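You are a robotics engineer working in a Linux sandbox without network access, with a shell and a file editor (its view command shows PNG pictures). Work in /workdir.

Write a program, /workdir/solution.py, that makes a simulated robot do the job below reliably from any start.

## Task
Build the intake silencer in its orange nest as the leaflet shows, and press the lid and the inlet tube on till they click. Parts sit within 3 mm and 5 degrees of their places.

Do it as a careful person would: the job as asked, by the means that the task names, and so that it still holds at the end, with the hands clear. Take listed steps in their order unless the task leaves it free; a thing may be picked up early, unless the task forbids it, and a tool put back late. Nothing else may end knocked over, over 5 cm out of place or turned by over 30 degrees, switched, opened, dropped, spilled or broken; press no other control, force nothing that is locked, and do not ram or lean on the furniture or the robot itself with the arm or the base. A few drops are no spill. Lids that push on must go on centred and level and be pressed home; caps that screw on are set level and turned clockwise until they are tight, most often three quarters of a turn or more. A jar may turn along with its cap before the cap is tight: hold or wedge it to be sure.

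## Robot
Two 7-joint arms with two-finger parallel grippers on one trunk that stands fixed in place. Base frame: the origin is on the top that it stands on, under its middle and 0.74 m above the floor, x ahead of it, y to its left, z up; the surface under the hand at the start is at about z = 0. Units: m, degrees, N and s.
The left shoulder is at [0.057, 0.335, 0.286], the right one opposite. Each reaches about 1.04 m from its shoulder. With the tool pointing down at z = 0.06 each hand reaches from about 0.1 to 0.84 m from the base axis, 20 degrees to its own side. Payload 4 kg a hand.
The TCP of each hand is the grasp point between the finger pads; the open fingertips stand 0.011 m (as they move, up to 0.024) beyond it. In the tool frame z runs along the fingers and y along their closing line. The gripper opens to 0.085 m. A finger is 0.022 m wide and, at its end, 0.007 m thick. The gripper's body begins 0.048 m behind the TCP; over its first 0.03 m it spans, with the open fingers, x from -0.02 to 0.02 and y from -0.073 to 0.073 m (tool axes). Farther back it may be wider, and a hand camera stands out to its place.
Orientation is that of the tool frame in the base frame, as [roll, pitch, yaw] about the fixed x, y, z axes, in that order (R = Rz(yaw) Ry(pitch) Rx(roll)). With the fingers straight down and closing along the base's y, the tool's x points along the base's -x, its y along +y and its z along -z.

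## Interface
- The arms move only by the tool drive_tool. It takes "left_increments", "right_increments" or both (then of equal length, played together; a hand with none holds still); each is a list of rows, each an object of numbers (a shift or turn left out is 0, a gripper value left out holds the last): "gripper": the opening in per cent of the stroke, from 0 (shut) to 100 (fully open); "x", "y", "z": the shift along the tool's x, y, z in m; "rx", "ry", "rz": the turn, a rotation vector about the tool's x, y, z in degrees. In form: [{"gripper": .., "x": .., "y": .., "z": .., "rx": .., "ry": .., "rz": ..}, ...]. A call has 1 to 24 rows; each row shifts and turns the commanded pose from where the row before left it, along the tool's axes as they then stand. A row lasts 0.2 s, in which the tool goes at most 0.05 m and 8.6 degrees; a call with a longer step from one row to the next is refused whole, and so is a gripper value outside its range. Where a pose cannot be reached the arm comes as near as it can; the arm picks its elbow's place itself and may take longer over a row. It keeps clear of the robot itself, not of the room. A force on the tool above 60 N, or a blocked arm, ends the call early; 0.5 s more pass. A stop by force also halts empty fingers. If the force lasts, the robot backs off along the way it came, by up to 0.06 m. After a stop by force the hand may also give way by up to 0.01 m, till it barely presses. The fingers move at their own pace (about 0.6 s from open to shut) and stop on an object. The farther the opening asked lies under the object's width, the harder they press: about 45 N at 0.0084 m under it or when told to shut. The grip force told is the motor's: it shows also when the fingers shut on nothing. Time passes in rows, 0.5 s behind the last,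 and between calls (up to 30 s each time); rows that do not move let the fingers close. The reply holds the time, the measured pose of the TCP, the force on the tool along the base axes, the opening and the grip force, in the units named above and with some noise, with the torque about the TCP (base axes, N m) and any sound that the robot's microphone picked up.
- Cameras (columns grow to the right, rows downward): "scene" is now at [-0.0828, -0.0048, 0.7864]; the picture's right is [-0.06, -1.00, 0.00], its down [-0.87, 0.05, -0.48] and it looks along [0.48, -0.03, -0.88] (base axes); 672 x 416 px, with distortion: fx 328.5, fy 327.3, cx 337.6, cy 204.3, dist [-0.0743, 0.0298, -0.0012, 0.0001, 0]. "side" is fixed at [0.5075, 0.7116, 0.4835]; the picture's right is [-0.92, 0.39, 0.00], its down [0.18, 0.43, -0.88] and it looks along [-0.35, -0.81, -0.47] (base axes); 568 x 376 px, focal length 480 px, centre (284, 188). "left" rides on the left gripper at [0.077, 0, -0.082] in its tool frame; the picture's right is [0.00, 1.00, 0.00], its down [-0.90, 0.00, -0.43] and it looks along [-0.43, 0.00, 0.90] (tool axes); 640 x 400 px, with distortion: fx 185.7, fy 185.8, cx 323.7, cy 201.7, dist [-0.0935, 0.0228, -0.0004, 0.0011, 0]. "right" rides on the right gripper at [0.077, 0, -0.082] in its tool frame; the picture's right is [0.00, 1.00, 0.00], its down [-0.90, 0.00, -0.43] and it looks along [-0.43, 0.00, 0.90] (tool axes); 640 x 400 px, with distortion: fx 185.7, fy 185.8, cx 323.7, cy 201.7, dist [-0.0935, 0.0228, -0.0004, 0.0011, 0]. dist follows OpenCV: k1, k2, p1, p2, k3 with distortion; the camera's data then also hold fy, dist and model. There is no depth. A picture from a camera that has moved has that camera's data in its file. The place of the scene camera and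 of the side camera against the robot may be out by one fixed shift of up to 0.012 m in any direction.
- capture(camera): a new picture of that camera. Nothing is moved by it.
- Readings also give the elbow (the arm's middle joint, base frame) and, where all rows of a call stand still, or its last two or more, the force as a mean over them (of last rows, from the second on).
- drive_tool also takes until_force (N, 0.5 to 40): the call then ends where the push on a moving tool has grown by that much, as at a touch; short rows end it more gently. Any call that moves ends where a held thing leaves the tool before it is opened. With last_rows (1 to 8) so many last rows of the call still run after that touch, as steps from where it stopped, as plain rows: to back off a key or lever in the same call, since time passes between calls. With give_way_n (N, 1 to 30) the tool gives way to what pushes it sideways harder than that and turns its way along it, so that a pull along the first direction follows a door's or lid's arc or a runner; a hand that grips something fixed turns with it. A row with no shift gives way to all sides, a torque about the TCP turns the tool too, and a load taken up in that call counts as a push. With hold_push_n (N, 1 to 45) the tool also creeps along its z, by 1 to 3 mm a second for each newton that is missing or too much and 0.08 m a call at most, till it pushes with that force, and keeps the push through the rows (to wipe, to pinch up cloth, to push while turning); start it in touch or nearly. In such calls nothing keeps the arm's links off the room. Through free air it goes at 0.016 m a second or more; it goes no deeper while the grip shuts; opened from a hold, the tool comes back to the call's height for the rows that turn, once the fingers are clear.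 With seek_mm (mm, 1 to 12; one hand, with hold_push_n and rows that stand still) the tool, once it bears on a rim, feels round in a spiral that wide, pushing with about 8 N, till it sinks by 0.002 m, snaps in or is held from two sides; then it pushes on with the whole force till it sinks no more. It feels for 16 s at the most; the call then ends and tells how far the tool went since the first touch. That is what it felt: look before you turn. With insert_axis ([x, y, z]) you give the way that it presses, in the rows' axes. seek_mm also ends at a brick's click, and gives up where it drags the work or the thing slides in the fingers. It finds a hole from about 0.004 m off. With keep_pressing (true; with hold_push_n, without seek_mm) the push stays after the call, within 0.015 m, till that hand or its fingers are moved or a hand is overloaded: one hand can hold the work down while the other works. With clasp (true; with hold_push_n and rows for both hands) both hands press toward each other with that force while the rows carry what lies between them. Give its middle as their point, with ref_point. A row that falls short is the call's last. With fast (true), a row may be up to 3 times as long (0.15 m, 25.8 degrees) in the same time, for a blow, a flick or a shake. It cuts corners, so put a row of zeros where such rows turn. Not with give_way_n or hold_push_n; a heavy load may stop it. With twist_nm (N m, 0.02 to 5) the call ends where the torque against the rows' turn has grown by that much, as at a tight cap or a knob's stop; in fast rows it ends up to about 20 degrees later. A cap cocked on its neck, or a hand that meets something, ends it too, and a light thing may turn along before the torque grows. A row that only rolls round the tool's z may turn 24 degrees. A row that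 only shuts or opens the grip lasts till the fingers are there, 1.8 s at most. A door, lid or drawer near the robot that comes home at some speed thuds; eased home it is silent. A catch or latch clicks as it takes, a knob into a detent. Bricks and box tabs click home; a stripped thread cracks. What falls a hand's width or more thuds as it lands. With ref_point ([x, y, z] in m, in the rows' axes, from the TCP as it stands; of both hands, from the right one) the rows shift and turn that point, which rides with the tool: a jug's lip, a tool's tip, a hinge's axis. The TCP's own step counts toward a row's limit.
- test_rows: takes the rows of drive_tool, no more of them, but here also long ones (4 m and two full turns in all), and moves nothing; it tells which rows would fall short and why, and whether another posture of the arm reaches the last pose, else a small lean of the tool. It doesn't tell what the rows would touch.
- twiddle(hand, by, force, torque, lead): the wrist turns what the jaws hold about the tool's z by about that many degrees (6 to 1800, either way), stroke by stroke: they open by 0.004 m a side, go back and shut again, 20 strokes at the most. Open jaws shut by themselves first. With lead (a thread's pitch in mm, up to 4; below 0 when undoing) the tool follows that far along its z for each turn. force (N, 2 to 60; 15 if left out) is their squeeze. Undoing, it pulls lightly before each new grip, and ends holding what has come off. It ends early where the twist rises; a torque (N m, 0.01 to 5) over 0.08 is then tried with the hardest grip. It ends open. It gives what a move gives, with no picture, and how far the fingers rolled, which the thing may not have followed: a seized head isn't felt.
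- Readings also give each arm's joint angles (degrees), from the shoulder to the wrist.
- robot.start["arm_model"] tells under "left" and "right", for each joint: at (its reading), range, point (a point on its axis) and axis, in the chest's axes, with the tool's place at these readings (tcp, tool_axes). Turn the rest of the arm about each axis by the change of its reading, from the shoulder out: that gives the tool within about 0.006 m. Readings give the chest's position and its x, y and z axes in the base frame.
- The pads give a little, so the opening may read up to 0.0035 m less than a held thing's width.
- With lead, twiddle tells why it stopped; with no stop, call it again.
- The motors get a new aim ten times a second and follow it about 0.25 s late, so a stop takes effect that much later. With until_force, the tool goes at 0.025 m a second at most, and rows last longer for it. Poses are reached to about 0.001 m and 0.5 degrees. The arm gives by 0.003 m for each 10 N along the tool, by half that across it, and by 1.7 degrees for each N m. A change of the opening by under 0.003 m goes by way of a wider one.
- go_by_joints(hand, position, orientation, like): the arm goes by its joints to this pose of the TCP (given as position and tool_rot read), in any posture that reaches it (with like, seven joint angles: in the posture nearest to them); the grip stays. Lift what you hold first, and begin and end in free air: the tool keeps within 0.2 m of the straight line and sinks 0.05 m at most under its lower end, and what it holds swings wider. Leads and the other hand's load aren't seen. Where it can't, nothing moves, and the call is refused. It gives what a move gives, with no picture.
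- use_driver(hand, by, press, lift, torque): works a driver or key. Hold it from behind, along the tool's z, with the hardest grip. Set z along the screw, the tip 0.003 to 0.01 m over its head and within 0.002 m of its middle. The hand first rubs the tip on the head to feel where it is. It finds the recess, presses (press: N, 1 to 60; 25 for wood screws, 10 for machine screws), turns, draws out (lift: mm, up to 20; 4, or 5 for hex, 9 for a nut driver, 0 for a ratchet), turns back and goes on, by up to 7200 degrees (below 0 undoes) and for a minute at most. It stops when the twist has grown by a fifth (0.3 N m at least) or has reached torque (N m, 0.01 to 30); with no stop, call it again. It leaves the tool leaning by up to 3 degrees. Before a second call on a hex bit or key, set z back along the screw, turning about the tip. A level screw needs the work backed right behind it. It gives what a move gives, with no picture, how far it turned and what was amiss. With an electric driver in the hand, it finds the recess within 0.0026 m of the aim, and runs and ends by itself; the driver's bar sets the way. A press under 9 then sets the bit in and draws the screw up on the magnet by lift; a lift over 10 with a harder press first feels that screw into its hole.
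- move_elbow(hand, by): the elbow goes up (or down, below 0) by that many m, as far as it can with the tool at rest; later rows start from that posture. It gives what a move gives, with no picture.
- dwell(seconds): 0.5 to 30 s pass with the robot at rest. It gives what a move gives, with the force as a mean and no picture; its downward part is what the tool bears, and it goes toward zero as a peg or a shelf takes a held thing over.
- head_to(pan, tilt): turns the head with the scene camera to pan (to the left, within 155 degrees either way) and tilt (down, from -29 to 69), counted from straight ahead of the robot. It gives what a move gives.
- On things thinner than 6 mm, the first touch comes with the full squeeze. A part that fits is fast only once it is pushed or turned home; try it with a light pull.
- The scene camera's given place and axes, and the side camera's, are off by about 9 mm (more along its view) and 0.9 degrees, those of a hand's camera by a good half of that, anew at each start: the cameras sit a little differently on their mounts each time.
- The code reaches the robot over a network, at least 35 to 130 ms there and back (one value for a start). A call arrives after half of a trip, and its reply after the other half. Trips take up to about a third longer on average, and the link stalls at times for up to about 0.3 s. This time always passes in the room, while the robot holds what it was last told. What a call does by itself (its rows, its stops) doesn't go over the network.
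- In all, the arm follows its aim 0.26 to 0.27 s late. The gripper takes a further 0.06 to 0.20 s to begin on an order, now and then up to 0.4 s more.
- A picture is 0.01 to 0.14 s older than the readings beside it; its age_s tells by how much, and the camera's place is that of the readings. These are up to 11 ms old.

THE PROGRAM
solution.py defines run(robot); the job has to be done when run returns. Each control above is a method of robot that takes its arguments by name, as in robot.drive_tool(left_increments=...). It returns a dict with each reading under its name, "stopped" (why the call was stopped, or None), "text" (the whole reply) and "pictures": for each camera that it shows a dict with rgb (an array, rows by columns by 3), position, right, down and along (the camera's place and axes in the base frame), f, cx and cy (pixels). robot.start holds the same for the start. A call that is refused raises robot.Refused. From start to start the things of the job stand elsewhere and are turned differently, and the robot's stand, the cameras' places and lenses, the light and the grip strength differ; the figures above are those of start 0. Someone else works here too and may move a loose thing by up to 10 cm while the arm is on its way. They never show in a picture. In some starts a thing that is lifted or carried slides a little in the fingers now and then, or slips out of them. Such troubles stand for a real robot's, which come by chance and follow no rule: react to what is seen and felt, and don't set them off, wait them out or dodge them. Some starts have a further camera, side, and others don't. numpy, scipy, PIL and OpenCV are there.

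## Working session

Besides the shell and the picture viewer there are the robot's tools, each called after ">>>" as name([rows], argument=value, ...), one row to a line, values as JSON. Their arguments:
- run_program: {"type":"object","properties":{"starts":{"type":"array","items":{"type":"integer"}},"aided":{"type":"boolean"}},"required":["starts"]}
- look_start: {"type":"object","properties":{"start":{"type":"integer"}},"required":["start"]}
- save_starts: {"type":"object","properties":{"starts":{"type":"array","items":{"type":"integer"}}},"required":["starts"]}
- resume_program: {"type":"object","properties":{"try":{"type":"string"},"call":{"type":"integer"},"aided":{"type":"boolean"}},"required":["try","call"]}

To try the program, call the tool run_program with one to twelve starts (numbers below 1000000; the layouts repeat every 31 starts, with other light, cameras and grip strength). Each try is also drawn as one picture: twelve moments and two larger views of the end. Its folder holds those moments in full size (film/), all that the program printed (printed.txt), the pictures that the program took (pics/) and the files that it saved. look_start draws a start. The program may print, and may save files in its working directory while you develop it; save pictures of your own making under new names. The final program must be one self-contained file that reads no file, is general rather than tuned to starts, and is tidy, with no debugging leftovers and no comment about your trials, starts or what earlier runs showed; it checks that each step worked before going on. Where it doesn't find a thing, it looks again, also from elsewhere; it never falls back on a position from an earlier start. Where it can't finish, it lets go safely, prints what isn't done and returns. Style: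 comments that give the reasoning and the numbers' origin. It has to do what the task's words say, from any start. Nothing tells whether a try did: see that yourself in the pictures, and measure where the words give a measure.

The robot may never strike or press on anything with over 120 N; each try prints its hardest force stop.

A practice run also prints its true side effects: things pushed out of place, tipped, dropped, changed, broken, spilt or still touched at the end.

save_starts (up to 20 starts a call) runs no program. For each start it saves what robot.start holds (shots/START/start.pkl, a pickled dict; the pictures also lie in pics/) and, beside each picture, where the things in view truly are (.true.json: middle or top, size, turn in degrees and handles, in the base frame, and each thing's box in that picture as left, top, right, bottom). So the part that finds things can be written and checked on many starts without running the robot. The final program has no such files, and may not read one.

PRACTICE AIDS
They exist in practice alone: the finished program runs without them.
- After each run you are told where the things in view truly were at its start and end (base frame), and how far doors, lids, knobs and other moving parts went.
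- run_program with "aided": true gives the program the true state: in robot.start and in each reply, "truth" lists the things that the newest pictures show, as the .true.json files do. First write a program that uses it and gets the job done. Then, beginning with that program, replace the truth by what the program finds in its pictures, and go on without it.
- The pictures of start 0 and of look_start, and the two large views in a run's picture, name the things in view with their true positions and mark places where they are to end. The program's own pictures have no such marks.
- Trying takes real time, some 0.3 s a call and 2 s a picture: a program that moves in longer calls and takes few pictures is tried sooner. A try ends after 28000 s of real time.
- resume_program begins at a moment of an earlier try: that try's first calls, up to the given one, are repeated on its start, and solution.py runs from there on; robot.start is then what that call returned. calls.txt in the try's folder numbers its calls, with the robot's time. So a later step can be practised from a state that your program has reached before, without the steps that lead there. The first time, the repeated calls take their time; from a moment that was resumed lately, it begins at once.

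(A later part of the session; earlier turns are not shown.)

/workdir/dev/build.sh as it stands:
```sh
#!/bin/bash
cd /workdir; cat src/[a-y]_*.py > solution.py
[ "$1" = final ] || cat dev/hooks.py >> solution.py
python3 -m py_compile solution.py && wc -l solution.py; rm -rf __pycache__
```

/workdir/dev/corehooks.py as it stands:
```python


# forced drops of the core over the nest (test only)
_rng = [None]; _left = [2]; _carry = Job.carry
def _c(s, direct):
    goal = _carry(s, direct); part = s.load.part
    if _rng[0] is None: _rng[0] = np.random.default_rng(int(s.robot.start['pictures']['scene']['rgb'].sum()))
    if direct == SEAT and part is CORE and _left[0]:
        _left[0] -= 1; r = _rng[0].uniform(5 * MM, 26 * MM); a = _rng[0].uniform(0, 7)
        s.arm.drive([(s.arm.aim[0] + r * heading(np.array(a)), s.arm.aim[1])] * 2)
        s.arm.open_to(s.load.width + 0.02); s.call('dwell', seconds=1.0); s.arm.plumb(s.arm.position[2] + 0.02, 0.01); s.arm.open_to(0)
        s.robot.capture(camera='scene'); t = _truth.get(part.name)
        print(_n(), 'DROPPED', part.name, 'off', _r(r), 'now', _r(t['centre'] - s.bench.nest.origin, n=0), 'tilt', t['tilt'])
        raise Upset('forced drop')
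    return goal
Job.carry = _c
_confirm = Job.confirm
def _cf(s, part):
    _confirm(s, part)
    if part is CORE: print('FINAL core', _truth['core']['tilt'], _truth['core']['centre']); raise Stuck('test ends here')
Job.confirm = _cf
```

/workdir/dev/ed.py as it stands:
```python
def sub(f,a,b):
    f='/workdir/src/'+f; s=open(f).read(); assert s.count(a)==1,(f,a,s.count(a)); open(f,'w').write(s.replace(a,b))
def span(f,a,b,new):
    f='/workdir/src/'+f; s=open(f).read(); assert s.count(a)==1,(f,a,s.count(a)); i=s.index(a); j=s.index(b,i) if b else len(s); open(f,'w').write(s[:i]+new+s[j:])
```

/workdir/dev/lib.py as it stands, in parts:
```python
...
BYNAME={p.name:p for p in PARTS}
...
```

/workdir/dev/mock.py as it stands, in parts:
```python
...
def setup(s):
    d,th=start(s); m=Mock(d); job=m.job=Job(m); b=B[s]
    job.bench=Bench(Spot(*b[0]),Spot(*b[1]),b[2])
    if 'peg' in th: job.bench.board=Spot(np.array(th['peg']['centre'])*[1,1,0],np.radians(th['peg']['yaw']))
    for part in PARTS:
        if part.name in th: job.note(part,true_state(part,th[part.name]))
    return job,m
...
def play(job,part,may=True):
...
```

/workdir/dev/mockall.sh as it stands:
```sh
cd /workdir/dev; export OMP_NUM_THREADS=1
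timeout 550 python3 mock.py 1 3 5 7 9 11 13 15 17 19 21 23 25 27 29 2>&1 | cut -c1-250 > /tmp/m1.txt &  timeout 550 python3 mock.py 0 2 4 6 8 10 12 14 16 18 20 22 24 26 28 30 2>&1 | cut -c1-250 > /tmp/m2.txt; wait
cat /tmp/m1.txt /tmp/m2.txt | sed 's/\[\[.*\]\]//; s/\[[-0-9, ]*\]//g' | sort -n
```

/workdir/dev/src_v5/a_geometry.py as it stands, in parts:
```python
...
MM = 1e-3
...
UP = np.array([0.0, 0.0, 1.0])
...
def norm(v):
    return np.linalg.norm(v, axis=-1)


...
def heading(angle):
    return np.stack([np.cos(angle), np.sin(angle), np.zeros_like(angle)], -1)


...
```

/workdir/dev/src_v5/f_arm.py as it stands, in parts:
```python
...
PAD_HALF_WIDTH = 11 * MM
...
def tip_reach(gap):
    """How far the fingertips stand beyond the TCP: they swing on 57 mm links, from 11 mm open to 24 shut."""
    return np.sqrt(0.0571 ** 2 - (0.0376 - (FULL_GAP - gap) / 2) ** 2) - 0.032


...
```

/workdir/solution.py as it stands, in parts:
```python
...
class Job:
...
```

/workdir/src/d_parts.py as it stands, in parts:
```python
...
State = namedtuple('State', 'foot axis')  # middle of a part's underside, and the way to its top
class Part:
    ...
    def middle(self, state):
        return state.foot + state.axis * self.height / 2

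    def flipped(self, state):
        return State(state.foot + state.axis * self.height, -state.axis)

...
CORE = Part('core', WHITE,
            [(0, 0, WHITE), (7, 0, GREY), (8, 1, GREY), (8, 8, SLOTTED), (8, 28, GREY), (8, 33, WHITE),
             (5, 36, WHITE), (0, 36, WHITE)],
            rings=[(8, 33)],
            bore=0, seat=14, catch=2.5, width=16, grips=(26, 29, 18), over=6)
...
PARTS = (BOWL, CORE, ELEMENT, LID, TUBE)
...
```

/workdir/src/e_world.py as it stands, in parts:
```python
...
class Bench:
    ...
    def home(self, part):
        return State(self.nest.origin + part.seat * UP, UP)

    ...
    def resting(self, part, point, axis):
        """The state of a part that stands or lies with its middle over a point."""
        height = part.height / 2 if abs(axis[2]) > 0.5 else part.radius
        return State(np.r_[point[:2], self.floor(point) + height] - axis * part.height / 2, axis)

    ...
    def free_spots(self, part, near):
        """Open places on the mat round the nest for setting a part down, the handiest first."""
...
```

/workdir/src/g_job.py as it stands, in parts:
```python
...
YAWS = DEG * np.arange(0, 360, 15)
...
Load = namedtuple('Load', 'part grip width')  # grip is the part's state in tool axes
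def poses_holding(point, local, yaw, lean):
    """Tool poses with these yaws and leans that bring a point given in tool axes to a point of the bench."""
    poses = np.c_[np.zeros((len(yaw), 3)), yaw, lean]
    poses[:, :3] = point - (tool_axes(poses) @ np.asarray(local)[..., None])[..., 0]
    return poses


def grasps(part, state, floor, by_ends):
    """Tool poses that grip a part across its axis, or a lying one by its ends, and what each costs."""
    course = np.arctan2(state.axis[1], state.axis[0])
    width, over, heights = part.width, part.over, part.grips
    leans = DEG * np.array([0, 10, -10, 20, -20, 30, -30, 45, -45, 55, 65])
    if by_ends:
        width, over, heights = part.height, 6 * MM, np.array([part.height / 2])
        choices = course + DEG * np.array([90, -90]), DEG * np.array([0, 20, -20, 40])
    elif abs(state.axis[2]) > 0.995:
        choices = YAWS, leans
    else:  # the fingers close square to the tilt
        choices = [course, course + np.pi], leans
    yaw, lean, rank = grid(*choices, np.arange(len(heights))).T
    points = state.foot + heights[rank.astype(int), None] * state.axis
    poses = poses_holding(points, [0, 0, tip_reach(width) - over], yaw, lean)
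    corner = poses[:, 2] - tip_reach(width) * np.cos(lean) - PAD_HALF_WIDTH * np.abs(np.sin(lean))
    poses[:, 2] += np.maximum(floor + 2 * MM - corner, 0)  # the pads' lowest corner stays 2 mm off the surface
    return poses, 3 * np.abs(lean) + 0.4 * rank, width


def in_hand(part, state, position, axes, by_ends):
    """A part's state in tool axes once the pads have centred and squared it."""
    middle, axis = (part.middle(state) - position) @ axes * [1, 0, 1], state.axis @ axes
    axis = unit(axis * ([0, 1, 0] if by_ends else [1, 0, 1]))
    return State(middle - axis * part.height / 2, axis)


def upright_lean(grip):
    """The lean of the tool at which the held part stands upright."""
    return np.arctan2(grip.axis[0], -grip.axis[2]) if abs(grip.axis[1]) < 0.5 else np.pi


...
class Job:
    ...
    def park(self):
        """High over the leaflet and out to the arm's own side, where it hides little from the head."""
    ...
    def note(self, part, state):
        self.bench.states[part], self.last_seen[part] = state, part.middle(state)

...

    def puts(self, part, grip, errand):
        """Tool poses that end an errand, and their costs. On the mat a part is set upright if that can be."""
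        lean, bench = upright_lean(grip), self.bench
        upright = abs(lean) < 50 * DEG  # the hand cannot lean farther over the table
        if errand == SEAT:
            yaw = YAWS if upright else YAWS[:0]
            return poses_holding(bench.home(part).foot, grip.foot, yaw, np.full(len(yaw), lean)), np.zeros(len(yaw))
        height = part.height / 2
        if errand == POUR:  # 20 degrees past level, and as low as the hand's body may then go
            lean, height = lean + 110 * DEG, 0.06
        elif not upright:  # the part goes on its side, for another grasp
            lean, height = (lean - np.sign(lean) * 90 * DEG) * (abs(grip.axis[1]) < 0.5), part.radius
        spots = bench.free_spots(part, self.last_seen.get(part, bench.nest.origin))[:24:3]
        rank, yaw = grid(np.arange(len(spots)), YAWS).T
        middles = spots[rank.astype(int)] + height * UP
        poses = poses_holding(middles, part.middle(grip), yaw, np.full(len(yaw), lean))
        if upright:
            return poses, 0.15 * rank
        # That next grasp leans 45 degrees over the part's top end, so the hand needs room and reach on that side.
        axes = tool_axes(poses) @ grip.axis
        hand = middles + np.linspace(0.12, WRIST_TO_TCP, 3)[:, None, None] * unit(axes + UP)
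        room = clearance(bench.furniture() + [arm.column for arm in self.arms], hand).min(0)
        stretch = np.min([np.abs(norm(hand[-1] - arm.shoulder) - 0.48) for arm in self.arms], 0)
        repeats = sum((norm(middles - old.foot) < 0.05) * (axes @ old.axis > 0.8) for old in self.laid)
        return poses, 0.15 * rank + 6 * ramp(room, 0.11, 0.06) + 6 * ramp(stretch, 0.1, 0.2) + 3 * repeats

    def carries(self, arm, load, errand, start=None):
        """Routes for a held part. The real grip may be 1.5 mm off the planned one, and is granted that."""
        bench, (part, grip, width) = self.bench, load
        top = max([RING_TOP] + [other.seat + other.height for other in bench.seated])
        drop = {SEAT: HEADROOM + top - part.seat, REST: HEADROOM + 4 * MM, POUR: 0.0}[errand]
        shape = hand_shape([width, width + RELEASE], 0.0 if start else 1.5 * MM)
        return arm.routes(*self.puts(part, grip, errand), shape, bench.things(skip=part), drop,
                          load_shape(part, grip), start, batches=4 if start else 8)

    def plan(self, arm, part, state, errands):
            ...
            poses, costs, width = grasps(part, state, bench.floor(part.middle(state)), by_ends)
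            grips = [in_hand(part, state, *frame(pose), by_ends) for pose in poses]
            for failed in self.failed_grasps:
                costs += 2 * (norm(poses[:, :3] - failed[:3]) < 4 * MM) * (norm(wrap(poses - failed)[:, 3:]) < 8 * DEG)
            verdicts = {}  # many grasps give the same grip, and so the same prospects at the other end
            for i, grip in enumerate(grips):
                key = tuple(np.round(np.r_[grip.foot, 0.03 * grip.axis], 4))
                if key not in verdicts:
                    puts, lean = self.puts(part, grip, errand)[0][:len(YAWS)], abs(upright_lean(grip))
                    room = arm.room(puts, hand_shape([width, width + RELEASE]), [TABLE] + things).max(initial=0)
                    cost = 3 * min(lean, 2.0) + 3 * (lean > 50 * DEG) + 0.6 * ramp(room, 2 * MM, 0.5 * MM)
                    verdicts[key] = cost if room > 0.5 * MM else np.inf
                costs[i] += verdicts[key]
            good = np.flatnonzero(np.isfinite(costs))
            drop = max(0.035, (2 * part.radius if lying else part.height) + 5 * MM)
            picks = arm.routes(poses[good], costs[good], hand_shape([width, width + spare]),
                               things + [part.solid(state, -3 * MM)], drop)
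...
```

```bash
cd /workdir/dev; export OMP_NUM_THREADS=1; python3 - <<'E'
from ed import *
sub('g_job.py','''def grasps(part, state, floor, by_ends):''','''def raised(poses, gap, floor):
    """The poses, lifted where that is needed to keep the pads' lowest corner 2 mm off a surface."""
    corner = poses[:, 2] - tip_reach(gap) * np.cos(poses[:, 4]) - PAD_HALF_WIDTH * np.abs(np.sin(poses[:, 4]))
    return poses + np.maximum(floor + 2 * MM - corner, 0)[:, None] * [0, 0, 1, 0, 0]


def grasps(part, state, floor, by_ends):''')
span('g_job.py','''    corner = poses[:, 2] - tip_reach(width) * np.cos(lean)''','''

def in_hand''','''    return raised(poses, width, floor), 3 * np.abs(lean) + 0.4 * rank, width
''')
sub('g_job.py','''    def puts(self, part, grip, errand):
        """Tool poses that end an errand, and their costs. On the mat a part is set upright if that can be."""
        lean, bench = upright_lean(grip), self.bench
''','''    def puts(self, load, errand):
        """Tool poses that end an errand, and their costs. On the mat a part is set upright if that can be."""
        bench, (part, grip, width) = self.bench, load
        lean = upright_lean(grip)
''')
sub('g_job.py','''        poses = poses_holding(middles, part.middle(grip), yaw, np.full(len(yaw), lean))
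''','''        poses = raised(poses_holding(middles, part.middle(grip), yaw, np.full(len(yaw), lean)), width, 0.0)
''')
sub('g_job.py','*self.puts(part, grip, errand), shape','*self.puts(load, errand), shape')
sub('g_job.py','self.puts(part, grip, errand)[0][:len(YAWS)]','self.puts(Load(part, grip, width), errand)[0][:len(YAWS)]')
E
awk 'length>120' ../src/*.py
cat > inv.py <<'E'
from mock import *
name=sys.argv[1]; part=BYNAME[name]
for s in map(int,sys.argv[2:]):
    t=time.time(); job,m=setup(s); msg=''; b=job.bench
    try:
        for job.arm in job.arms: job.park()
        for p in PARTS[:PARTS.index(part)]: b.states[p]=b.home(p); b.seated.append(p)
        if part is not CORE and s in (24,25) and CORE not in b.seated: b.states.pop(CORE)
        pt=b.free_spots(part,b.nest.origin+0.15*heading(np.array(s*2.4)))[0]
        job.note(part,part.flipped(State(pt*[1,1,0],UP)))
        old=job.release
        def rel():
            old(); st=b.states[part]
            if norm((part.middle(st)-b.nest.origin)[:2])>0.02: job.laid.append(st); job.note(part,b.resting(part,part.middle(st),st.axis))
        job.release=rel
        msg+=play(job,part)
    except Upset as e: msg+=' UPSET '+str(e)
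    print(s,msg,round(time.time()-t),flush=True)
E
(timeout 500 python3 inv.py core $(seq 0 2 30) > /tmp/m1.txt 2>&1 & timeout 500 python3 inv.py core $(seq 1 2 29) > /tmp/m2.txt 2>&1; wait); cat /tmp/m[12].txt | sort -n | cut -c1-200
```

```text
0 core:r-30R ^55 core:r45 ^88  6
1 core:r-30R ^54 core:r-45 ^87  6
2 core:r-30R ^55 core:l45 ^87  6
3 core:r-30R ^55 core:l45 ^87  6
4 core:r-30R ^115 core:r-45 ^87  6
5 core:l-30R ^54 core:r45 ^87  6
6 core:r-30R ^173 core:r0R ^60 core:r45 ^87  10
7 core:r-30R ^54 core:l45 ^88  6
8 core:l-30R ^55 core:l45 ^88  10
9 core:r-30R ^55 core:r-45R ^60 core:r0 ^54  10
10 core:l-30R ^114 core:l45 ^87  8
11 core:r-30R ^54 core:l45 ^87  7
12 core:r-30R ^54 core:r45 ^87  5
13 core:r-30R ^54 core:l0R ^59 core:l45 ^86  9
14 core:r-30R ^54 core:r-45 ^88  5
15 core:r-30R ^113 core:r-10R ^61 core:r-45 ^87  8
16 core:l-30R ^54 core:r45 ^88  7
17 core:r-30R ^54 core:l45 ^182  6
18 core:r-30R ^54 core:r-45 ^89  5
19 core:l-30R ^55 core:r45 ^87  6
20 core:r-30R ^175 core:r55 ^91  7
21 core:l-30R ^54 core:l45 ^88  5
22 core:r-30R ^54 core:r-45 ^87  7
23 core:r-30R ^115 core:l0R ^60 core:l45 ^87  11
24 core:r-30R ^53 core:r-45 ^88  6
25 core:r-30R ^54 core:r-45 ^88  6
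26 core:r-30R ^54 core:l45 ^87  7
27 core:r-30R ^79 core:l45 ^87  6
28 core:r-30R ^79 core:l45 ^88  7
29 core:l-30R ^54 core:r45 ^88  6
30 core:r-30R ^53 core:r-45 ^87  7
```

```bash
cd /workdir/dev; export OMP_NUM_THREADS=1; (for p in bowl tube; do echo $p; timeout 270 python3 inv.py $p 0 1 2 5 9 13 17 22 28; done > /tmp/m1.txt 2>&1 & for p in lid; do echo $p; timeout 500 python3 inv.py $p 0 1 2 5 9 13 17 22 28; done > /tmp/m2.txt 2>&1; wait); cat /tmp/m[12].txt | cut -c1-200
```

```text
bowl
0 bowl:r-20R ^54 bowl:r-45R ^53 bowl:r0 ^53  11
1 bowl:r-20R ^54 bowl:r-45R ^55 bowl:r0 ^54  10
2 bowl:r-20R ^53 bowl:l65 ^80  6
5 bowl:r-20R ^55 bowl:l65R ^174 bowl:r0 ^54  9
9 bowl:r-20R ^53 bowl:l-45R ^53 bowl:r20RnE ^55 bowl:r-10R ^54 LOOP 19
13 bowl:r-20R ^79 bowl:r65 ^54  7
17 bowl:r-20R ^55 bowl:l65 ^174  7
22 bowl:r-20R ^113 bowl:r-45R ^54 bowl:r0 ^54  9
28 bowl:r-20R ^114 bowl:r45R ^173 bowl:r-10 ^53  10
tube
0 tube:r-30R ^54 tube:l45 ^116  6
1 tube:r-30R ^53 tube:r45 ^116  5
2 tube:r45R ^114 tube:l-45 ^117  5
5 tube:r-30R ^78 tube:r-45 ^116  6
9 tube:r-30R ^54 tube:r-45 ^117  6
13 tube:r-30R ^54 tube:l45 ^117  11
17 tube:r-30R ^55 tube:l55 ^156  7
22 tube:r-30R ^53 tube:r-45 ^117  6
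28 tube:r-30R ^80 tube:l45 ^117  6
lid
0 lid:r-20R ^54 lid:l55 ^61  7
1 lid:r-20R ^54 lid:r45 ^83  8
2 lid:r-20R ^79 lid:l0R ^54 lid:l65 ^65  8
5 lid:r-20R ^54 lid:l-45 ^117  7
9 lid:r-20R ^55 lid:r-45 ^58  7
13 lid:r-20R ^54 lid:r45 ^83  5
17 lid:r-20R ^54 lid:l65 ^185  7
22 lid:r-20R ^79 lid:l-45 ^58  7
28 lid:r-20R ^79 lid:l65 ^90  7
```

```bash
cd /workdir/dev; POUR=1 bash mockall.sh | cut -c1-200
```

```text
0     bowl:r0 ^53 POUR right [-135.  -30.] z41.2 spare 0.02 zmax 0.086 d 0.018 dyaw 120 -> [0.148 0.142 0.061] [-30.  80.] 34 419 6
1 bowl:r0 ^78 POUR right [-75. -30.] z41.2 spare 0.02 zmax 0.086 d 0.027 dyaw -30 -> [0.226 0.138 0.06 ] [-45.  80.] 34 427 6
2 bowl:l20 ^53 POUR left [ 90. -30.] z41.2 spare 0.02 zmax 0.086 d 0.029 dyaw 0 -> [0.544 0.228 0.061] [105.  80.] 35 428 7
3 bowl:r0 ^53 POUR right [-135.  -30.] z41.2 spare 0.02 zmax 0.085 d 0.022 dyaw -90 -> [0.363 0.125 0.06 ] [-105.   80.] 34 425 5
4 bowl:l0 ^53 POUR left [150. -30.] z41.2 spare 0.02 zmax 0.110 d 0.022 dyaw -90 -> [0.257 0.229 0.06 ] [60. 80.] 34 435 8
5 bowl:r10 ^52 POUR right [-60. -30.] z41.2 spare 0.02 zmax 0.085 d 0.026 dyaw 0 -> [0.192 0.138 0.059] [-15.  80.] 33 423 5
6 bowl:r0 ^53 POUR right [-150.  -30.] z41.2 spare 0.02 zmax 0.085 d 0.082 dyaw 75 -> [0.174 0.196 0.061] [-75.  80.] 33 412 5
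7 bowl:r0 ^53 POUR right [105. -30.] z41.2 spare 0.02 zmax 0.205 d 0.026 dyaw 45 -> [0.463 0.14  0.061] [180.  80.] 34 442 5
8     bowl:r-20 ^173 POUR right [-75. -30.] z41.2 spare 0.02 zmax 0.144 d 0.017 dyaw 120 -> [ 0.085 -0.163  0.062] [-15.  80.] 35 498 6
9 bowl:r0 ^54 POUR right [-135.  -30.] z41.2 spare 0.02 zmax 0.085 d 0.012 dyaw -15 -> [0.435 0.065 0.06 ] [-105.   80.] 33 404 6
10 bowl:r0 ^54 POUR right [150. -30.] z41.2 spare 0.02 zmax 0.085 d 0.043 dyaw 120 -> [0.367 0.062 0.061] [270.  80.] 34 422 7
11 bowl:r0 ^79 POUR right [-105.  -30.] z41.2 spare 0.02 zmax 0.086 d 0.044 dyaw 90 -> [0.129 0.18  0.061] [-45.  80.] UPSET no way to carry the bowl 31 400 5
12 bowl:r0 ^53 POUR right [-165.  -30.] z41.2 spare 0.02 zmax 0.084 d 0.021 dyaw 90 -> [0.268 0.005 0.06 ] [-75.  80.] 32 420 5
13 bowl:r0 ^53 POUR right [-135.  -30.] z41.2 spare 0.02 zmax 0.110 d 0.024 dyaw 75 -> [0.267 0.015 0.061] [-60.  80.] 34 415 5
14 bowl:l0 ^80 POUR left [135. -30.] z41.2 spare 0.02 zmax 0.111 d 0.022 dyaw -90 -> [0.2   0.009 0.06 ] [45. 80.] 35 450 5
15 bowl:l0 ^53 POUR left [120. -30.] z41.2 spare 0.02 zmax 0.085 d 0.030 dyaw -15 -> [0.384 0.277 0.062] [105.  80.] 35 428 6
16     bowl:r0 ^54 POUR right [-150.  -30.] z41.2 spare 0.02 zmax 0.085 d 0.046 dyaw 105 -> [0.267 0.251 0.06 ] [270.  80.] 34 419 5
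17 bowl:r0 ^53 POUR right [-75. -30.] z41.2 spare 0.02 zmax 0.085 d 0.181 dyaw 75 -> [0.215 0.228 0.06 ] [-75.  80.] 33 423 5
18 bowl:r0 ^53 POUR right [-135.  -30.] z41.2 spare 0.02 zmax 0.086 d 0.078 dyaw 90 -> [0.177 0.125 0.061] [-45.  80.] 34 413 5
19 bowl:l0 ^52 POUR left [105. -30.] z41.2 spare 0.02 zmax 0.085 d 0.029 dyaw -15 -> [0.347 0.247 0.062] [90. 80.] 34 428 6
20 bowl:r0 ^53 POUR right [-120.  -30.] z41.2 spare 0.02 zmax 0.086 d 0.023 dyaw 90 -> [ 0.215 -0.005  0.061] [-30.  80.] 34 411 5
21 bowl:r0 ^53 POUR right [-120.  -30.] z41.2 spare 0.02 zmax 0.085 d 0.027 dyaw 45 -> [ 0.204 -0.252  0.061] [-75.  80.] 33 425 5
22 bowl:r0 ^53 POUR right [-105.  -30.] z41.2 spare 0.02 zmax 0.086 d 0.028 dyaw 0 -> [0.267 0.081 0.06 ] [-75.  80.] 34 412 5
23 bowl:l0 ^53 POUR left [105. -30.] z41.2 spare 0.02 zmax 0.085 d 0.027 dyaw -45 -> [0.335 0.246 0.062] [75. 80.] 35 416 6
24     core:r0R ^44 bowl:l0 ^53 POUR left [ 60. -30.] z41.2 spare 0.02 zmax 0.087 d 0.060 dyaw 15 -> [0.323 0.135 0.061] [75. 80.] 43 502 8
25 core:r0R ^70 bowl:r0 ^53 POUR right [-120.  -30.] z41.2 spare 0.02 zmax 0.085 d 0.022 dyaw 90 -> [0.244 0.004 0.061] [-45.  80.] 42 479 7
26 bowl:r10 ^54 POUR right [-45. -30.] z41.2 spare 0.02 zmax 0.084 d 0.027 dyaw -45 -> [0.319 0.197 0.062] [-60.  80.] 34 415 6
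27 bowl:l0 ^53 POUR left [ 45. -30.] z41.2 spare 0.02 zmax 0.085 d 0.029 dyaw 30 -> [0.356 0.22  0.062] [75. 80.] 35 439 10
28 bowl:l0 ^52 POUR left [135. -30.] z41.2 spare 0.02 zmax 0.145 d 0.079 dyaw -165 -> [ 0.211 -0.223  0.061] [-315.   80.] 36 484 7
29 bowl:l-10 ^53 POUR left [120. -30.] z41.2 spare 0.02 zmax 0.086 d 0.028 dyaw -15 -> [0.262 0.291 0.061] [105.  80.] 33 424 6
30 bowl:r0 ^79 POUR right [-150.  -30.] z41.2 spare 0.02 zmax 0.086 d 0.018 dyaw 120 -> [0.185 0.188 0.06 ] [-60.  80.] 32 434 6
```

```bash
cd /workdir; dev/build.sh; cat dev/corehooks.py >> solution.py; cat >> solution.py <<'E'
_cal = Job.calibrate
def _c2(s, arm): _cal(s, arm); s.poured = True
Job.calibrate = _c2
E
python3 -m py_compile solution.py; rm -rf __pycache__
```

```text
1927 solution.py
```

>>> run_program(starts=[94,98,99,100,101,102,103,104], aided=true)

```text
start 94: the program ran to its end; ended at 664 s after 334 calls; force stops 0; side effects: none; picture: runs/026_start94/film.png
truly, at the start (base frame, m): silencer bowl middle [0.425, -0.054, 0.013], turned 88.0 degrees; slotted core middle [0.359, -0.024, 0.028], turned 21.0 degrees; pleated element middle [0.365, 0.174, 0.016], turned 66.0 degrees; silencer lid middle [0.233, -0.211, 0.019], turned 176.0 degrees; inlet tube middle [0.325, -0.074, 0.023], turned 152.0 degrees; leaflet middle [0.613, -0.037, 0.133], turned -98.0 degrees; white peg board middle [0.37, -0.19, 0.009], turned -90.0 degrees
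truly, at the end (base frame, m): silencer bowl middle [0.32, 0.001, 0.023], turned 61.0 degrees; slotted core middle [0.32, 0.001, 0.032], turned -168.0 degrees; pleated element middle [0.365, 0.174, 0.016], turned 66.0 degrees; silencer lid middle [0.233, -0.211, 0.019], turned 176.0 degrees; inlet tube middle [0.325, -0.074, 0.023], turned 152.0 degrees; white peg board middle [0.37, -0.19, 0.009], turned -90.0 degrees
6, 0.9, 0.0] s0.91
#332 confirm free core at [320.0, 2.0, 31.0] tilt 1 err [-0.0, 1.0, -1.0] t0 off home [-0.4, 1.1, -1.0] s0.95
#332 confirm flat bowl at [320.0, 1.0, 22.0] tilt 0 err [0.1, 0.1, -0.8] t0 off home [-0.3, 0.2, 0.0] s0.56
the core is seated
FINAL core 0 [0.32, 0.001, 0.032]
stopped: Stuck('test ends here')
not done: element, lid, tube
END calls 334 pictures 71 cpu 194 sim [663.9]
                                                                                                                                                                                                                                                                                                                                                                                                                                                                                                                                                                                                                                                                                                                                                                                                                                                                                                                                                                                                                                                                                                                                                                                                                                                                                                                                                                                                                                                                                                                                                                                                                                       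                                                                                                                                                                                                                                                                                                                                                                                                                                                                                                                                             .

start 98: the program ran to its end; ended at 616 s after 244 calls; force stops 0; side effects: none; picture: runs/026_start98/film.png
truly, at the start (base frame, m): silencer bowl middle [0.219, 0.356, 0.013], turned -160.0 degrees; slotted core middle [0.458, -0.144, 0.018], turned -56.0 degrees; pleated element middle [0.329, 0.26, 0.016], turned 85.0 degrees; silencer lid middle [0.193, -0.041, 0.019], turned 30.0 degrees; inlet tube middle [0.227, 0.041, 0.023], turned 10.0 degrees; white peg board middle [0.37, -0.09, 0.009], turned -90.0 degrees; leaflet middle [0.6, 0.019, 0.133], turned -85.0 degrees
truly, at the end (base frame, m): silencer bowl middle [0.319, 0.1, 0.023], turned -176.0 degrees; slotted core middle [0.319, 0.101, 0.032], turned -140.0 degrees; pleated element middle [0.329, 0.26, 0.016], turned 85.0 degrees; silencer lid middle [0.193, -0.041, 0.019], turned 30.0 degrees; inlet tube middle [0.227, 0.041, 0.023], turned 10.0 degrees; white peg board middle [0.37, -0.09, 0.009], turned -90.0 degrees
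 0.0] s0.77
#242 confirm free core at [319.0, 100.0, 32.0] tilt 0 err [-0.2, -0.8, 0.3] t0 off home [-0.7, 0.6, 0.3] s0.90
#242 confirm flat bowl at [319.0, 100.0, 22.0] tilt 0 err [-0.1, -0.4, -0.8] t0 off home [-0.6, -0.0, 0.0] s0.56
the core is seated
FINAL core 0 [0.319, 0.101, 0.032]
stopped: Stuck('test ends here')
not done: element, lid, tube
END calls 244 pictures 51 cpu 289 sim [615.9]
                                                                                                                                                                                                                                                                                                                                                                                                                                                                                                                                                                                                                                                                                                                                                                                                                                                                                                                                                                                                                                                                                                                                                                                                                                                                                                                                                                                                                                                                                                                                                                                                                                                                                                                                                                                                                                                                                                                                                                                                                                                                                  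                                                                                                  .

start 99: the program ran to its end; ended at 544 s after 266 calls; force stops 0; side effects: none; picture: runs/026_start99/film.png
truly, at the start (base frame, m): silencer bowl middle [0.19, 0.173, 0.013], turned 114.0 degrees; slotted core middle [0.144, 0.018, 0.018], turned -48.0 degrees; pleated element middle [0.251, 0.301, 0.016], turned -65.0 degrees; silencer lid middle [0.378, 0.149, 0.019], turned -163.0 degrees; inlet tube middle [0.127, -0.05, 0.023], turned -79.0 degrees; leaflet middle [0.597, 0.069, 0.133], turned -88.0 degrees; blue elements bin middle [0.58, 0.67, 0.045], turned -88.0 degrees; white peg board middle [0.32, -0.14, 0.009], turned -90.0 degrees
truly, at the end (base frame, m): silencer bowl middle [0.271, 0.05, 0.023], turned 143.0 degrees; slotted core middle [0.27, 0.051, 0.032], turned 42.0 degrees; pleated element middle [0.251, 0.301, 0.016], turned -65.0 degrees; silencer lid middle [0.378, 0.149, 0.019], turned -163.0 degrees; inlet tube middle [0.127, -0.05, 0.023], turned -79.0 degrees; white peg board middle [0.32, -0.14, 0.009], turned -90.0 degrees
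0.5, 1.0, 0.0] s0.86
#264 confirm free core at [271.0, 52.0, 32.0] tilt 0 err [0.6, 0.7, 0.3] t0 off home [0.5, 1.0, 0.3] s0.91
#264 confirm flat bowl at [271.0, 51.0, 22.0] tilt 0 err [-0.1, 1.1, -0.8] t0 off home [0.9, 0.4, 0.0] s0.55
the core is seated
FINAL core 0 [0.27, 0.051, 0.032]
stopped: Stuck('test ends here')
not done: element, lid, tube
END calls 266 pictures 57 cpu 173 sim [544.1]
                                                                                                                                                                                                                                                                                                                                                                                                                                                                                                                                                                                                                                                                                                                                                                                                                                                                                                                                                                                                                                                                                                                                                                                                                                                                                                                                                                                                                                                                                                                                                                                                                                                                                                                                                                                                                                                                                                                                                                                                                                                                                  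                                                                                                  .

start 100: the program ran to its end; ended at 502 s after 226 calls; force stops 0; side effects: none; picture: runs/026_start100/film.png
truly, at the start (base frame, m): silencer bowl middle [0.589, -0.083, 0.013], turned -18.0 degrees; slotted core middle [0.728, -0.038, 0.018], turned -12.0 degrees; pleated element middle [0.807, -0.011, 0.016], turned 106.0 degrees; silencer lid middle [0.746, -0.108, 0.019], turned 151.0 degrees; inlet tube middle [0.602, 0.094, 0.023], turned -56.0 degrees; white peg board middle [0.46, -0.02, 0.009], turned -180.0 degrees; leaflet middle [0.762, -0.275, 0.133], turned 175.0 degrees
truly, at the end (base frame, m): silencer bowl middle [0.65, 0.031, 0.023], turned -34.0 degrees; slotted core middle [0.651, 0.031, 0.032], turned 132.0 degrees; pleated element middle [0.807, -0.011, 0.016], turned 106.0 degrees; silencer lid middle [0.746, -0.108, 0.019], turned 151.0 degrees; inlet tube middle [0.602, 0.094, 0.023], turned -56.0 degrees
, 1.2, 0.0] s0.75
#224 confirm free core at [650.0, 32.0, 32.0] tilt 1 err [-0.6, 0.7, -0.3] t0 off home [0.5, 1.3, -0.3] s0.91
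#224 confirm flat bowl at [650.0, 31.0, 22.0] tilt 0 err [0.2, 0.3, -0.8] t0 off home [0.3, 0.8, 0.0] s0.52
the core is seated
FINAL core 0 [0.651, 0.031, 0.032]
stopped: Stuck('test ends here')
not done: element, lid, tube
END calls 226 pictures 49 cpu 213 sim [502.0]
                                                                                                                                                                                                                                                                                                                                                                                                                                                                                                                                                                                                                                                                                                                                                                                                                                                                                                                                                                                                                                                                                                                                                                                                                                                                                                                                                                                                                                                                                                                                                                                                                                                                                                                                                                                                                                                                                                                                                                                                                                                                                                                                                                                    .

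start 101: the program ran to its end; ended at 1582 s after 435 calls; force stops 0; side effects: none; picture: runs/026_start101/film.png
truly, at the start (base frame, m): silencer bowl middle [0.117, 0.048, 0.013], turned 118.0 degrees; slotted core middle [0.246, -0.089, 0.028], turned -35.0 degrees; pleated element middle [0.045, 0.139, 0.016], turned 21.0 degrees; silencer lid middle [0.226, 0.102, 0.019], turned 0.0 degrees; inlet tube middle [0.319, -0.074, 0.023], turned 116.0 degrees; leaflet middle [0.494, -0.124, 0.133], turned -94.0 degrees; white peg board middle [0.27, -0.24, 0.009], turned -90.0 degrees; blue elements bin middle [0.53, 0.57, 0.045], turned -88.0 degrees
truly, at the end (base frame, m): silencer bowl middle [0.22, -0.051, 0.023], turned 148.0 degrees; slotted core middle [0.104, -0.042, 0.008], turned 141.0 degrees; pleated element middle [0.045, 0.139, 0.016], turned 21.0 degrees; silencer lid middle [0.226, 0.102, 0.019], turned 0.0 degrees; inlet tube middle [0.319, -0.074, 0.023], turned 116.0 degrees; white peg board middle [0.27, -0.24, 0.009], turned -90.0 degrees; leaflet middle [0.494, -0.124, 0.133], turned -94.0 degrees; blue elements bin middle [0.53, 0.57, 0.045], turned -88.0 degrees
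at [105.0, -42.0, 10.0] tilt 99 err [0.5, 0.4, 1.8] t90 s0.56
#428 identify core [104.0, -42.0, 8.0] | core at [103.0, -41.0, 8.0] tilt 90 err [-0.5, 1.0, 0.0] t90 s0.55; lid at [214.0, -53.0, 32.0] tilt 0 err [-11.7, -154.6, 13.3] t0 s0.40
#432 ends kept
trouble: no grasp for the core
stopped: Stuck('CPU GUARD')
not done: core, element, lid, tube
END calls 435 pictures 100 cpu 914 sim [1582.0]
                                                                                                                                                                                                                                                                                                                                                                                                                                                                                                                                                                                                                                                                                                                                                                                                                                                                                                                                                                                                                                                                                                                                                                                                                                                                                                                                                                                                                                                                                                                                                                                                                                                                                                                                                                                                                                                                                                                                                                                                                                                                                  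                                                                                                  .

start 102: the program ran to its end; ended at 472 s after 216 calls; force stops 0; side effects: none; picture: runs/026_start102/film.png
truly, at the start (base frame, m): silencer bowl middle [0.259, 0.201, 0.013], turned -10.0 degrees; slotted core middle [0.196, 0.145, 0.018], turned -52.0 degrees; pleated element middle [0.367, 0.195, 0.016], turned 130.0 degrees; silencer lid middle [0.201, -0.156, 0.019], turned -103.0 degrees; inlet tube middle [0.492, -0.135, 0.023], turned 114.0 degrees; leaflet middle [0.636, -0.036, 0.133], turned -96.0 degrees; white peg board middle [0.37, -0.14, 0.009], turned -90.0 degrees
truly, at the end (base frame, m): silencer bowl middle [0.32, 0.051, 0.023], turned -11.0 degrees; slotted core middle [0.32, 0.05, 0.032], turned 134.0 degrees; pleated element middle [0.367, 0.195, 0.016], turned 130.0 degrees; silencer lid middle [0.201, -0.156, 0.019], turned -103.0 degrees; inlet tube middle [0.492, -0.135, 0.023], turned 114.0 degrees; white peg board middle [0.37, -0.14, 0.009], turned -90.0 degrees
0, -0.2, 0.0] s0.74
#214 confirm free core at [319.0, 50.0, 32.0] tilt 1 err [-0.6, 0.5, 0.3] t0 off home [-0.5, 0.3, 0.3] s0.89
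#214 confirm flat bowl at [320.0, 51.0, 22.0] tilt 0 err [0.2, -0.0, -0.8] t0 off home [0.3, 0.8, 0.0] s0.50
the core is seated
FINAL core 0 [0.32, 0.05, 0.032]
stopped: Stuck('test ends here')
not done: element, lid, tube
END calls 216 pictures 46 cpu 176 sim [472.4]
                                                                                                                                                                                                                                                                                                                                                                                                                                                                                                                                                                                                                                                                                                                                                                                                                                                                                                                                                                                                                                                                                                                                                                                                                                                                                                                                                                                                                                                                                                                                                                                                                                                                                                                                                                                                                                                                                                                                                                                                                                                                                                                                                                                    .

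start 103: the program ran to its end; ended at 587 s after 304 calls; force stops 0; side effects: none; picture: runs/026_start103/film.png
truly, at the start (base frame, m): silencer bowl middle [0.42, -0.007, 0.013], turned -29.0 degrees; slotted core middle [0.162, -0.14, 0.018], turned -14.0 degrees; pleated element middle [0.204, -0.034, 0.016], turned -14.0 degrees; silencer lid middle [0.287, -0.234, 0.019], turned 81.0 degrees; inlet tube middle [0.409, -0.178, 0.023], turned -11.0 degrees; leaflet middle [0.594, -0.195, 0.133], turned -96.0 degrees; white peg board middle [0.37, -0.29, 0.009], turned -90.0 degrees
truly, at the end (base frame, m): silencer bowl middle [0.319, -0.1, 0.023], turned -38.0 degrees; slotted core middle [0.319, -0.1, 0.032], turned 136.0 degrees; pleated element middle [0.204, -0.034, 0.016], turned -14.0 degrees; silencer lid middle [0.287, -0.234, 0.019], turned 81.0 degrees; inlet tube middle [0.409, -0.178, 0.023], turned -11.0 degrees; white peg board middle [0.37, -0.29, 0.009], turned -90.0 degrees; leaflet middle [0.594, -0.195, 0.133], turned -96.0 degrees; blue elements bin middle [0.63, 0.52, 0.045], turned -88.0 degrees
1, 0.0] s0.87
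#302 confirm free core at [319.0, -99.0, 31.0] tilt 1 err [0.2, 1.0, -1.1] t0 off home [-0.6, 0.5, -1.1] s0.95
#302 confirm flat bowl at [319.0, -100.0, 22.0] tilt 0 err [0.3, 0.3, -0.8] t0 off home [-0.4, -0.2, 0.0] s0.56
the core is seated
FINAL core 0 [0.319, -0.1, 0.032]
stopped: Stuck('test ends here')
not done: element, lid, tube
END calls 304 pictures 59 cpu 179 sim [587.0]
                                                                                                                                                                                                                                                                                                                                                                                                                                                                                                                                                                                                                                                                                                                                                                                                                                                                                                                                                                                                                                                                                                                                                                                                                                                                                                                                                                                                                                                                                                                                                                                                                                                                                                                                                                                                                                                                                                                                                                                                                                                                                                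                                                                                    .

start 104: the program ran to its end; ended at 552 s after 238 calls; force stops 0; side effects: none; picture: runs/026_start104/film.png
truly, at the start (base frame, m): silencer bowl middle [0.147, 0.047, 0.013], turned 59.0 degrees; slotted core middle [0.28, -0.001, 0.028], turned -104.0 degrees; pleated element middle [0.299, 0.17, 0.016], turned 86.0 degrees; silencer lid middle [0.187, -0.222, 0.019], turned -135.0 degrees; inlet tube middle [0.24, -0.065, 0.023], turned 110.0 degrees; leaflet middle [0.527, -0.061, 0.133], turned -75.0 degrees; white peg board middle [0.32, -0.14, 0.009], turned -90.0 degrees
truly, at the end (base frame, m): silencer bowl middle [0.27, 0.05, 0.023], turned 59.0 degrees; slotted core middle [0.27, 0.05, 0.032], turned -79.0 degrees; pleated element middle [0.299, 0.17, 0.016], turned 86.0 degrees; silencer lid middle [0.187, -0.222, 0.019], turned -135.0 degrees; inlet tube middle [0.24, -0.065, 0.023], turned 110.0 degrees; white peg board middle [0.32, -0.14, 0.009], turned -90.0 degrees; leaflet middle [0.527, -0.061, 0.133], turned -75.0 degrees
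 -0.2, 0.0] s0.64
#236 confirm free core at [269.0, 50.0, 33.0] tilt 0 err [-0.7, 0.2, 1.3] t0 off home [-0.2, 0.5, 1.3] s0.91
#236 confirm flat bowl at [270.0, 50.0, 22.0] tilt 0 err [-0.0, -0.4, -0.8] t0 off home [0.4, -0.1, 0.0] s0.51
the core is seated
FINAL core 0 [0.27, 0.05, 0.032]
stopped: Stuck('test ends here')
not done: element, lid, tube
END calls 238 pictures 50 cpu 272 sim [552.4]
                                                                                                                                                                                                                                                                                                                                                                                                                                                                                                                                                                                                                                                                                                                                                                                                                                                                                                                                                                                                                                                                                                                                                                                                                                                                                                                                                                                                                                                                                                                                                                                                                                                                                                                                                                                                                                                                                                                                                                                                                                                                                  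                                                                                                  .
```

```bash
cd /workdir; for s in 101 94 98 103; do echo == $s; grep "DROPPED\|PICK\|trouble\|ends\|seated\|stopped\|heard" runs/026_start$s/printed.txt | cut -c1-170 | uniq -c | head -44; done; grep -n "no grasp" runs/026_start101/printed.txt | head -1
```

```text
== 101
      1 #46 PICK right bowl at [118.0, 47.0, 12.0] tilt 0 err [0.7, -0.5, -0.7] t0 yaw/lean [-135.0, -20.0] seat 20.0
      1 the bowl is seated
      1 #71 PICK right core at [246.0, -89.0, 28.0] tilt 180 err [0.3, -0.4, 0.0] t0 yaw/lean [-75.0, -30.0] REST 20.0
      1 trouble: the core is no longer where it was
      1 #82 PICK right core at [246.0, -89.0, 28.0] tilt 180 err [0.2, -0.3, 0.0] t0 yaw/lean [-225.0, -30.0] REST 20.0
      1 #104 ends kept
      1 #105 PICK left core at [141.0, -190.0, 8.0] tilt 90 err [-0.2, 0.3, 0.0] t90 yaw/lean [-16.0, 55.0] REST 20.0
      1 #123 PICK left core at [126.0, -212.0, 18.0] tilt 0 err [-0.0, 0.5, 0.0] t0 yaw/lean [120.0, 10.0] seat 20.0
      1 trouble: stopped in row 11 (left hand): the held thing left the tool
      1 #144 PICK left core at [131.0, -208.0, 18.0] tilt 0 err [0.2, 0.6, 0.0] t0 yaw/lean [120.0, 0.0] seat 20.0
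      1 #156 DROPPED core off 15.2 now [3.0, -9.0, 30.0] tilt 41
      1 trouble: forced drop
      1 #166 PICK left bowl at [220.0, -49.0, 22.0] tilt 0 err [0.1, 0.5, -0.8] t0 yaw/lean [135.0, -30.0] POUR 20.0
      1    #174 t349.1 [84.8, -204.6, 60.1] excess 53.6 F [-0.2, -1.0, 0.7] gap 56.2  heard: thud
      1 the bowl is seated
      1 #210 ends kept
      1 trouble: no grasp for the core
      1 #222 ends kept
      1 trouble: no grasp for the core
      1 #239 ends kept
      1 trouble: no grasp for the core
      1 #251 ends kept
      1 trouble: no grasp for the core
      1 #268 ends kept
      1 trouble: no grasp for the core
      1 #280 ends kept
      1 trouble: no grasp for the core
      1 #307 ends kept
      1 trouble: no grasp for the core
      1 #319 ends kept
      1 trouble: no grasp for the core
      1 #336 ends kept
      1 trouble: no grasp for the core
      1 #348 ends kept
      1 trouble: no grasp for the core
      1 #376 ends kept
      1 trouble: no grasp for the core
      1 #388 ends kept
      1 trouble: no grasp for the core
      1 #404 ends kept
      1 trouble: no grasp for the core
      1 #416 ends kept
      1 trouble: no grasp for the core
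      1 #432 ends kept
== 94
      1 #43 PICK right bowl at [425.0, -53.0, 12.0] tilt 0 err [0.1, 1.1, -0.7] t0 yaw/lean [-30.0, 0.0] seat 20.0
      1 trouble: the bowl is no longer where it was
      1 #60 PICK right bowl at [474.0, 20.0, 12.0] tilt 0 err [0.2, 0.6, -0.7] t0 yaw/lean [-15.0, 0.0] seat 20.0
      1 the bowl is seated
      1 #84 PICK right core at [360.0, -23.0, 28.0] tilt 180 err [1.2, 1.3, 0.0] t0 yaw/lean [-45.0, -30.0] REST 20.0
      1 trouble: the core is no longer where it was
      1 #95 PICK right core at [360.0, -23.0, 28.0] tilt 180 err [1.4, 1.3, 0.0] t0 yaw/lean [-225.0, -30.0] REST 20.0
      1 #118 ends kept
      1 #119 PICK left core at [224.0, 165.0, 8.0] tilt 90 err [-0.2, 0.7, 0.0] t90 yaw/lean [180.0, -20.0] REST 20.0
      1 #143 ends kept
      1 #144 PICK right core at [226.0, 162.0, 8.0] tilt 90 err [0.7, 0.4, 0.0] t90 yaw/lean [-180.0, 45.0] seat 20.0
      1 #157 DROPPED core off 13.6 now [-0.0, -9.0, 30.0] tilt 41
      1 trouble: forced drop
      1 #169 PICK right bowl at [320.0, 1.0, 22.0] tilt 0 err [0.4, 0.9, -0.8] t0 yaw/lean [105.0, -30.0] POUR 20.0
      1 the bowl is seated
      1 #209 ends kept
      1 #210 PICK right core at [159.0, 117.0, 8.0] tilt 90 err [0.2, 0.4, 0.0] t90 yaw/lean [-258.0, 0.0] REST 20.0
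      1 #229 ends kept
      1 #230 PICK right core at [165.0, 157.0, 8.0] tilt 90 err [-0.8, 0.4, 0.0] t90 yaw/lean [120.0, -10.0] REST 20.0
      1 #249 ends kept
      1 #250 PICK right core at [144.0, 179.0, 8.0] tilt 90 err [-0.2, 0.9, 0.0] t90 yaw/lean [164.0, -45.0] seat 20.0
      1 #263 DROPPED core off 13.6 now [-1.0, -9.0, 30.0] tilt 40
      1 trouble: forced drop
      1 #273 PICK right bowl at [320.0, 1.0, 22.0] tilt 0 err [0.4, 0.9, -0.8] t0 yaw/lean [105.0, -30.0] POUR 20.0
      1 the bowl is seated
      1 #314 ends kept
      1 #315 PICK right core at [148.0, 110.0, 8.0] tilt 90 err [0.3, 0.5, 0.0] t90 yaw/lean [115.0, -45.0] seat 20.0
      1 the core is seated
      1 stopped: Stuck('test ends here')
== 98
      1 #45 PICK right bowl at [218.0, 356.0, 12.0] tilt 0 err [-1.2, -0.2, -0.7] t0 yaw/lean [-120.0, 10.0] seat 20.0
      1 the bowl is seated
      1 #69 PICK right core at [457.0, -144.0, 18.0] tilt 180 err [-0.6, -0.1, 0.0] t0 yaw/lean [165.0, 45.0] REST 20.0
      1 #93 ends kept
      1 #94 PICK right core at [286.0, -25.0, 8.0] tilt 90 err [-0.7, -0.7, 0.0] t90 yaw/lean [-44.0, -45.0] seat 20.0
      1 trouble: the core is no longer where it was
      1 #107 ends kept
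      1 #108 PICK right core at [286.0, -25.0, 8.0] tilt 90 err [-0.8, -0.7, 0.0] t90 yaw/lean [-224.0, 45.0] seat 20.0
      1 #121 DROPPED core off 14.9 now [8.0, 2.0, 27.0] tilt 90
      1 trouble: forced drop
      1 #131 PICK right bowl at [320.0, 100.0, 22.0] tilt 0 err [-0.5, -1.3, -0.8] t0 yaw/lean [-135.0, -30.0] POUR 20.0
      1 the bowl is seated
      1 #179 ends kept
      1 #180 PICK right core at [181.0, 100.0, 8.0] tilt 90 err [-1.1, -0.5, 0.0] t90 yaw/lean [-148.0, 0.0] REST 20.0
      1 #203 ends kept
      1 #204 PICK right core at [164.0, 142.0, 8.0] tilt 90 err [-1.0, -0.3, 0.0] t90 yaw/lean [-60.0, 45.0] seat 20.0
      1 #217 DROPPED core off 15.0 now [14.0, -5.0, 36.0] tilt 13
      1 trouble: forced drop
      1 #226 PICK right core at [333.0, 94.0, 36.0] tilt 12 err [-0.7, -0.8, -0.3] t13 yaw/lean [-185.0, 0.0] seat 20.0
      1 the core is seated
      1 stopped: Stuck('test ends here')
== 103
      1 #43 PICK right bowl at [420.0, -7.0, 12.0] tilt 0 err [0.3, 0.3, -0.7] t0 yaw/lean [-90.0, 0.0] seat 20.0
      1 the bowl is seated
      1 #69 PICK left core at [162.0, -140.0, 18.0] tilt 180 err [-0.1, 0.5, 0.0] t0 yaw/lean [105.0, -30.0] REST 20.0
      1 #89 ends kept
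      1 #90 PICK left core at [165.0, -139.0, 8.0] tilt 90 err [-0.4, 0.7, 0.0] t90 yaw/lean [1.0, 45.0] seat 20.0
      1 #103 DROPPED core off 16.9 now [0.0, 3.0, 27.0] tilt 90
      1 trouble: forced drop
      1 #113 PICK left bowl at [320.0, -100.0, 22.0] tilt 0 err [-1.2, 0.5, -0.8] t0 yaw/lean [135.0, -30.0] POUR 20.0
      1 the bowl is seated
      1 #155 ends kept
      1 #156 PICK left core at [299.0, 128.0, 8.0] tilt 90 err [-0.4, 0.4, 0.0] t90 yaw/lean [-241.0, 0.0] REST 20.0
      1 trouble: stopped in row 19 (left hand): the held thing left the tool
      1 #173 ends kept
      1 #174 PICK left core at [320.0, 59.0, 8.0] tilt 90 err [0.3, 0.6, 0.0] t90 yaw/lean [60.0, 45.0] seat 20.0
      1 #187 DROPPED core off 5.4 now [-1.0, 2.0, 27.0] tilt 90
      1 trouble: forced drop
      1 #197 PICK left bowl at [320.0, -100.0, 22.0] tilt 0 err [-0.2, 1.5, -0.8] t0 yaw/lean [60.0, -30.0] POUR 20.0
      1 the bowl is seated
      1 #235 ends kept
      1 #236 PICK left core at [382.0, 92.0, 8.0] tilt 90 err [-0.1, 0.5, 0.0] t90 yaw/lean [237.0, 45.0] seat 20.0
      1 trouble: the core stopped short of its seat
      1 #286 PICK left core at [369.0, 85.0, 18.0] tilt 0 err [-0.0, 0.7, 0.0] t0 yaw/lean [135.0, 0.0] seat 20.0
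      1 the core is seated
      1 stopped: Stuck('test ends here')
51:trouble: no grasp for the core
```

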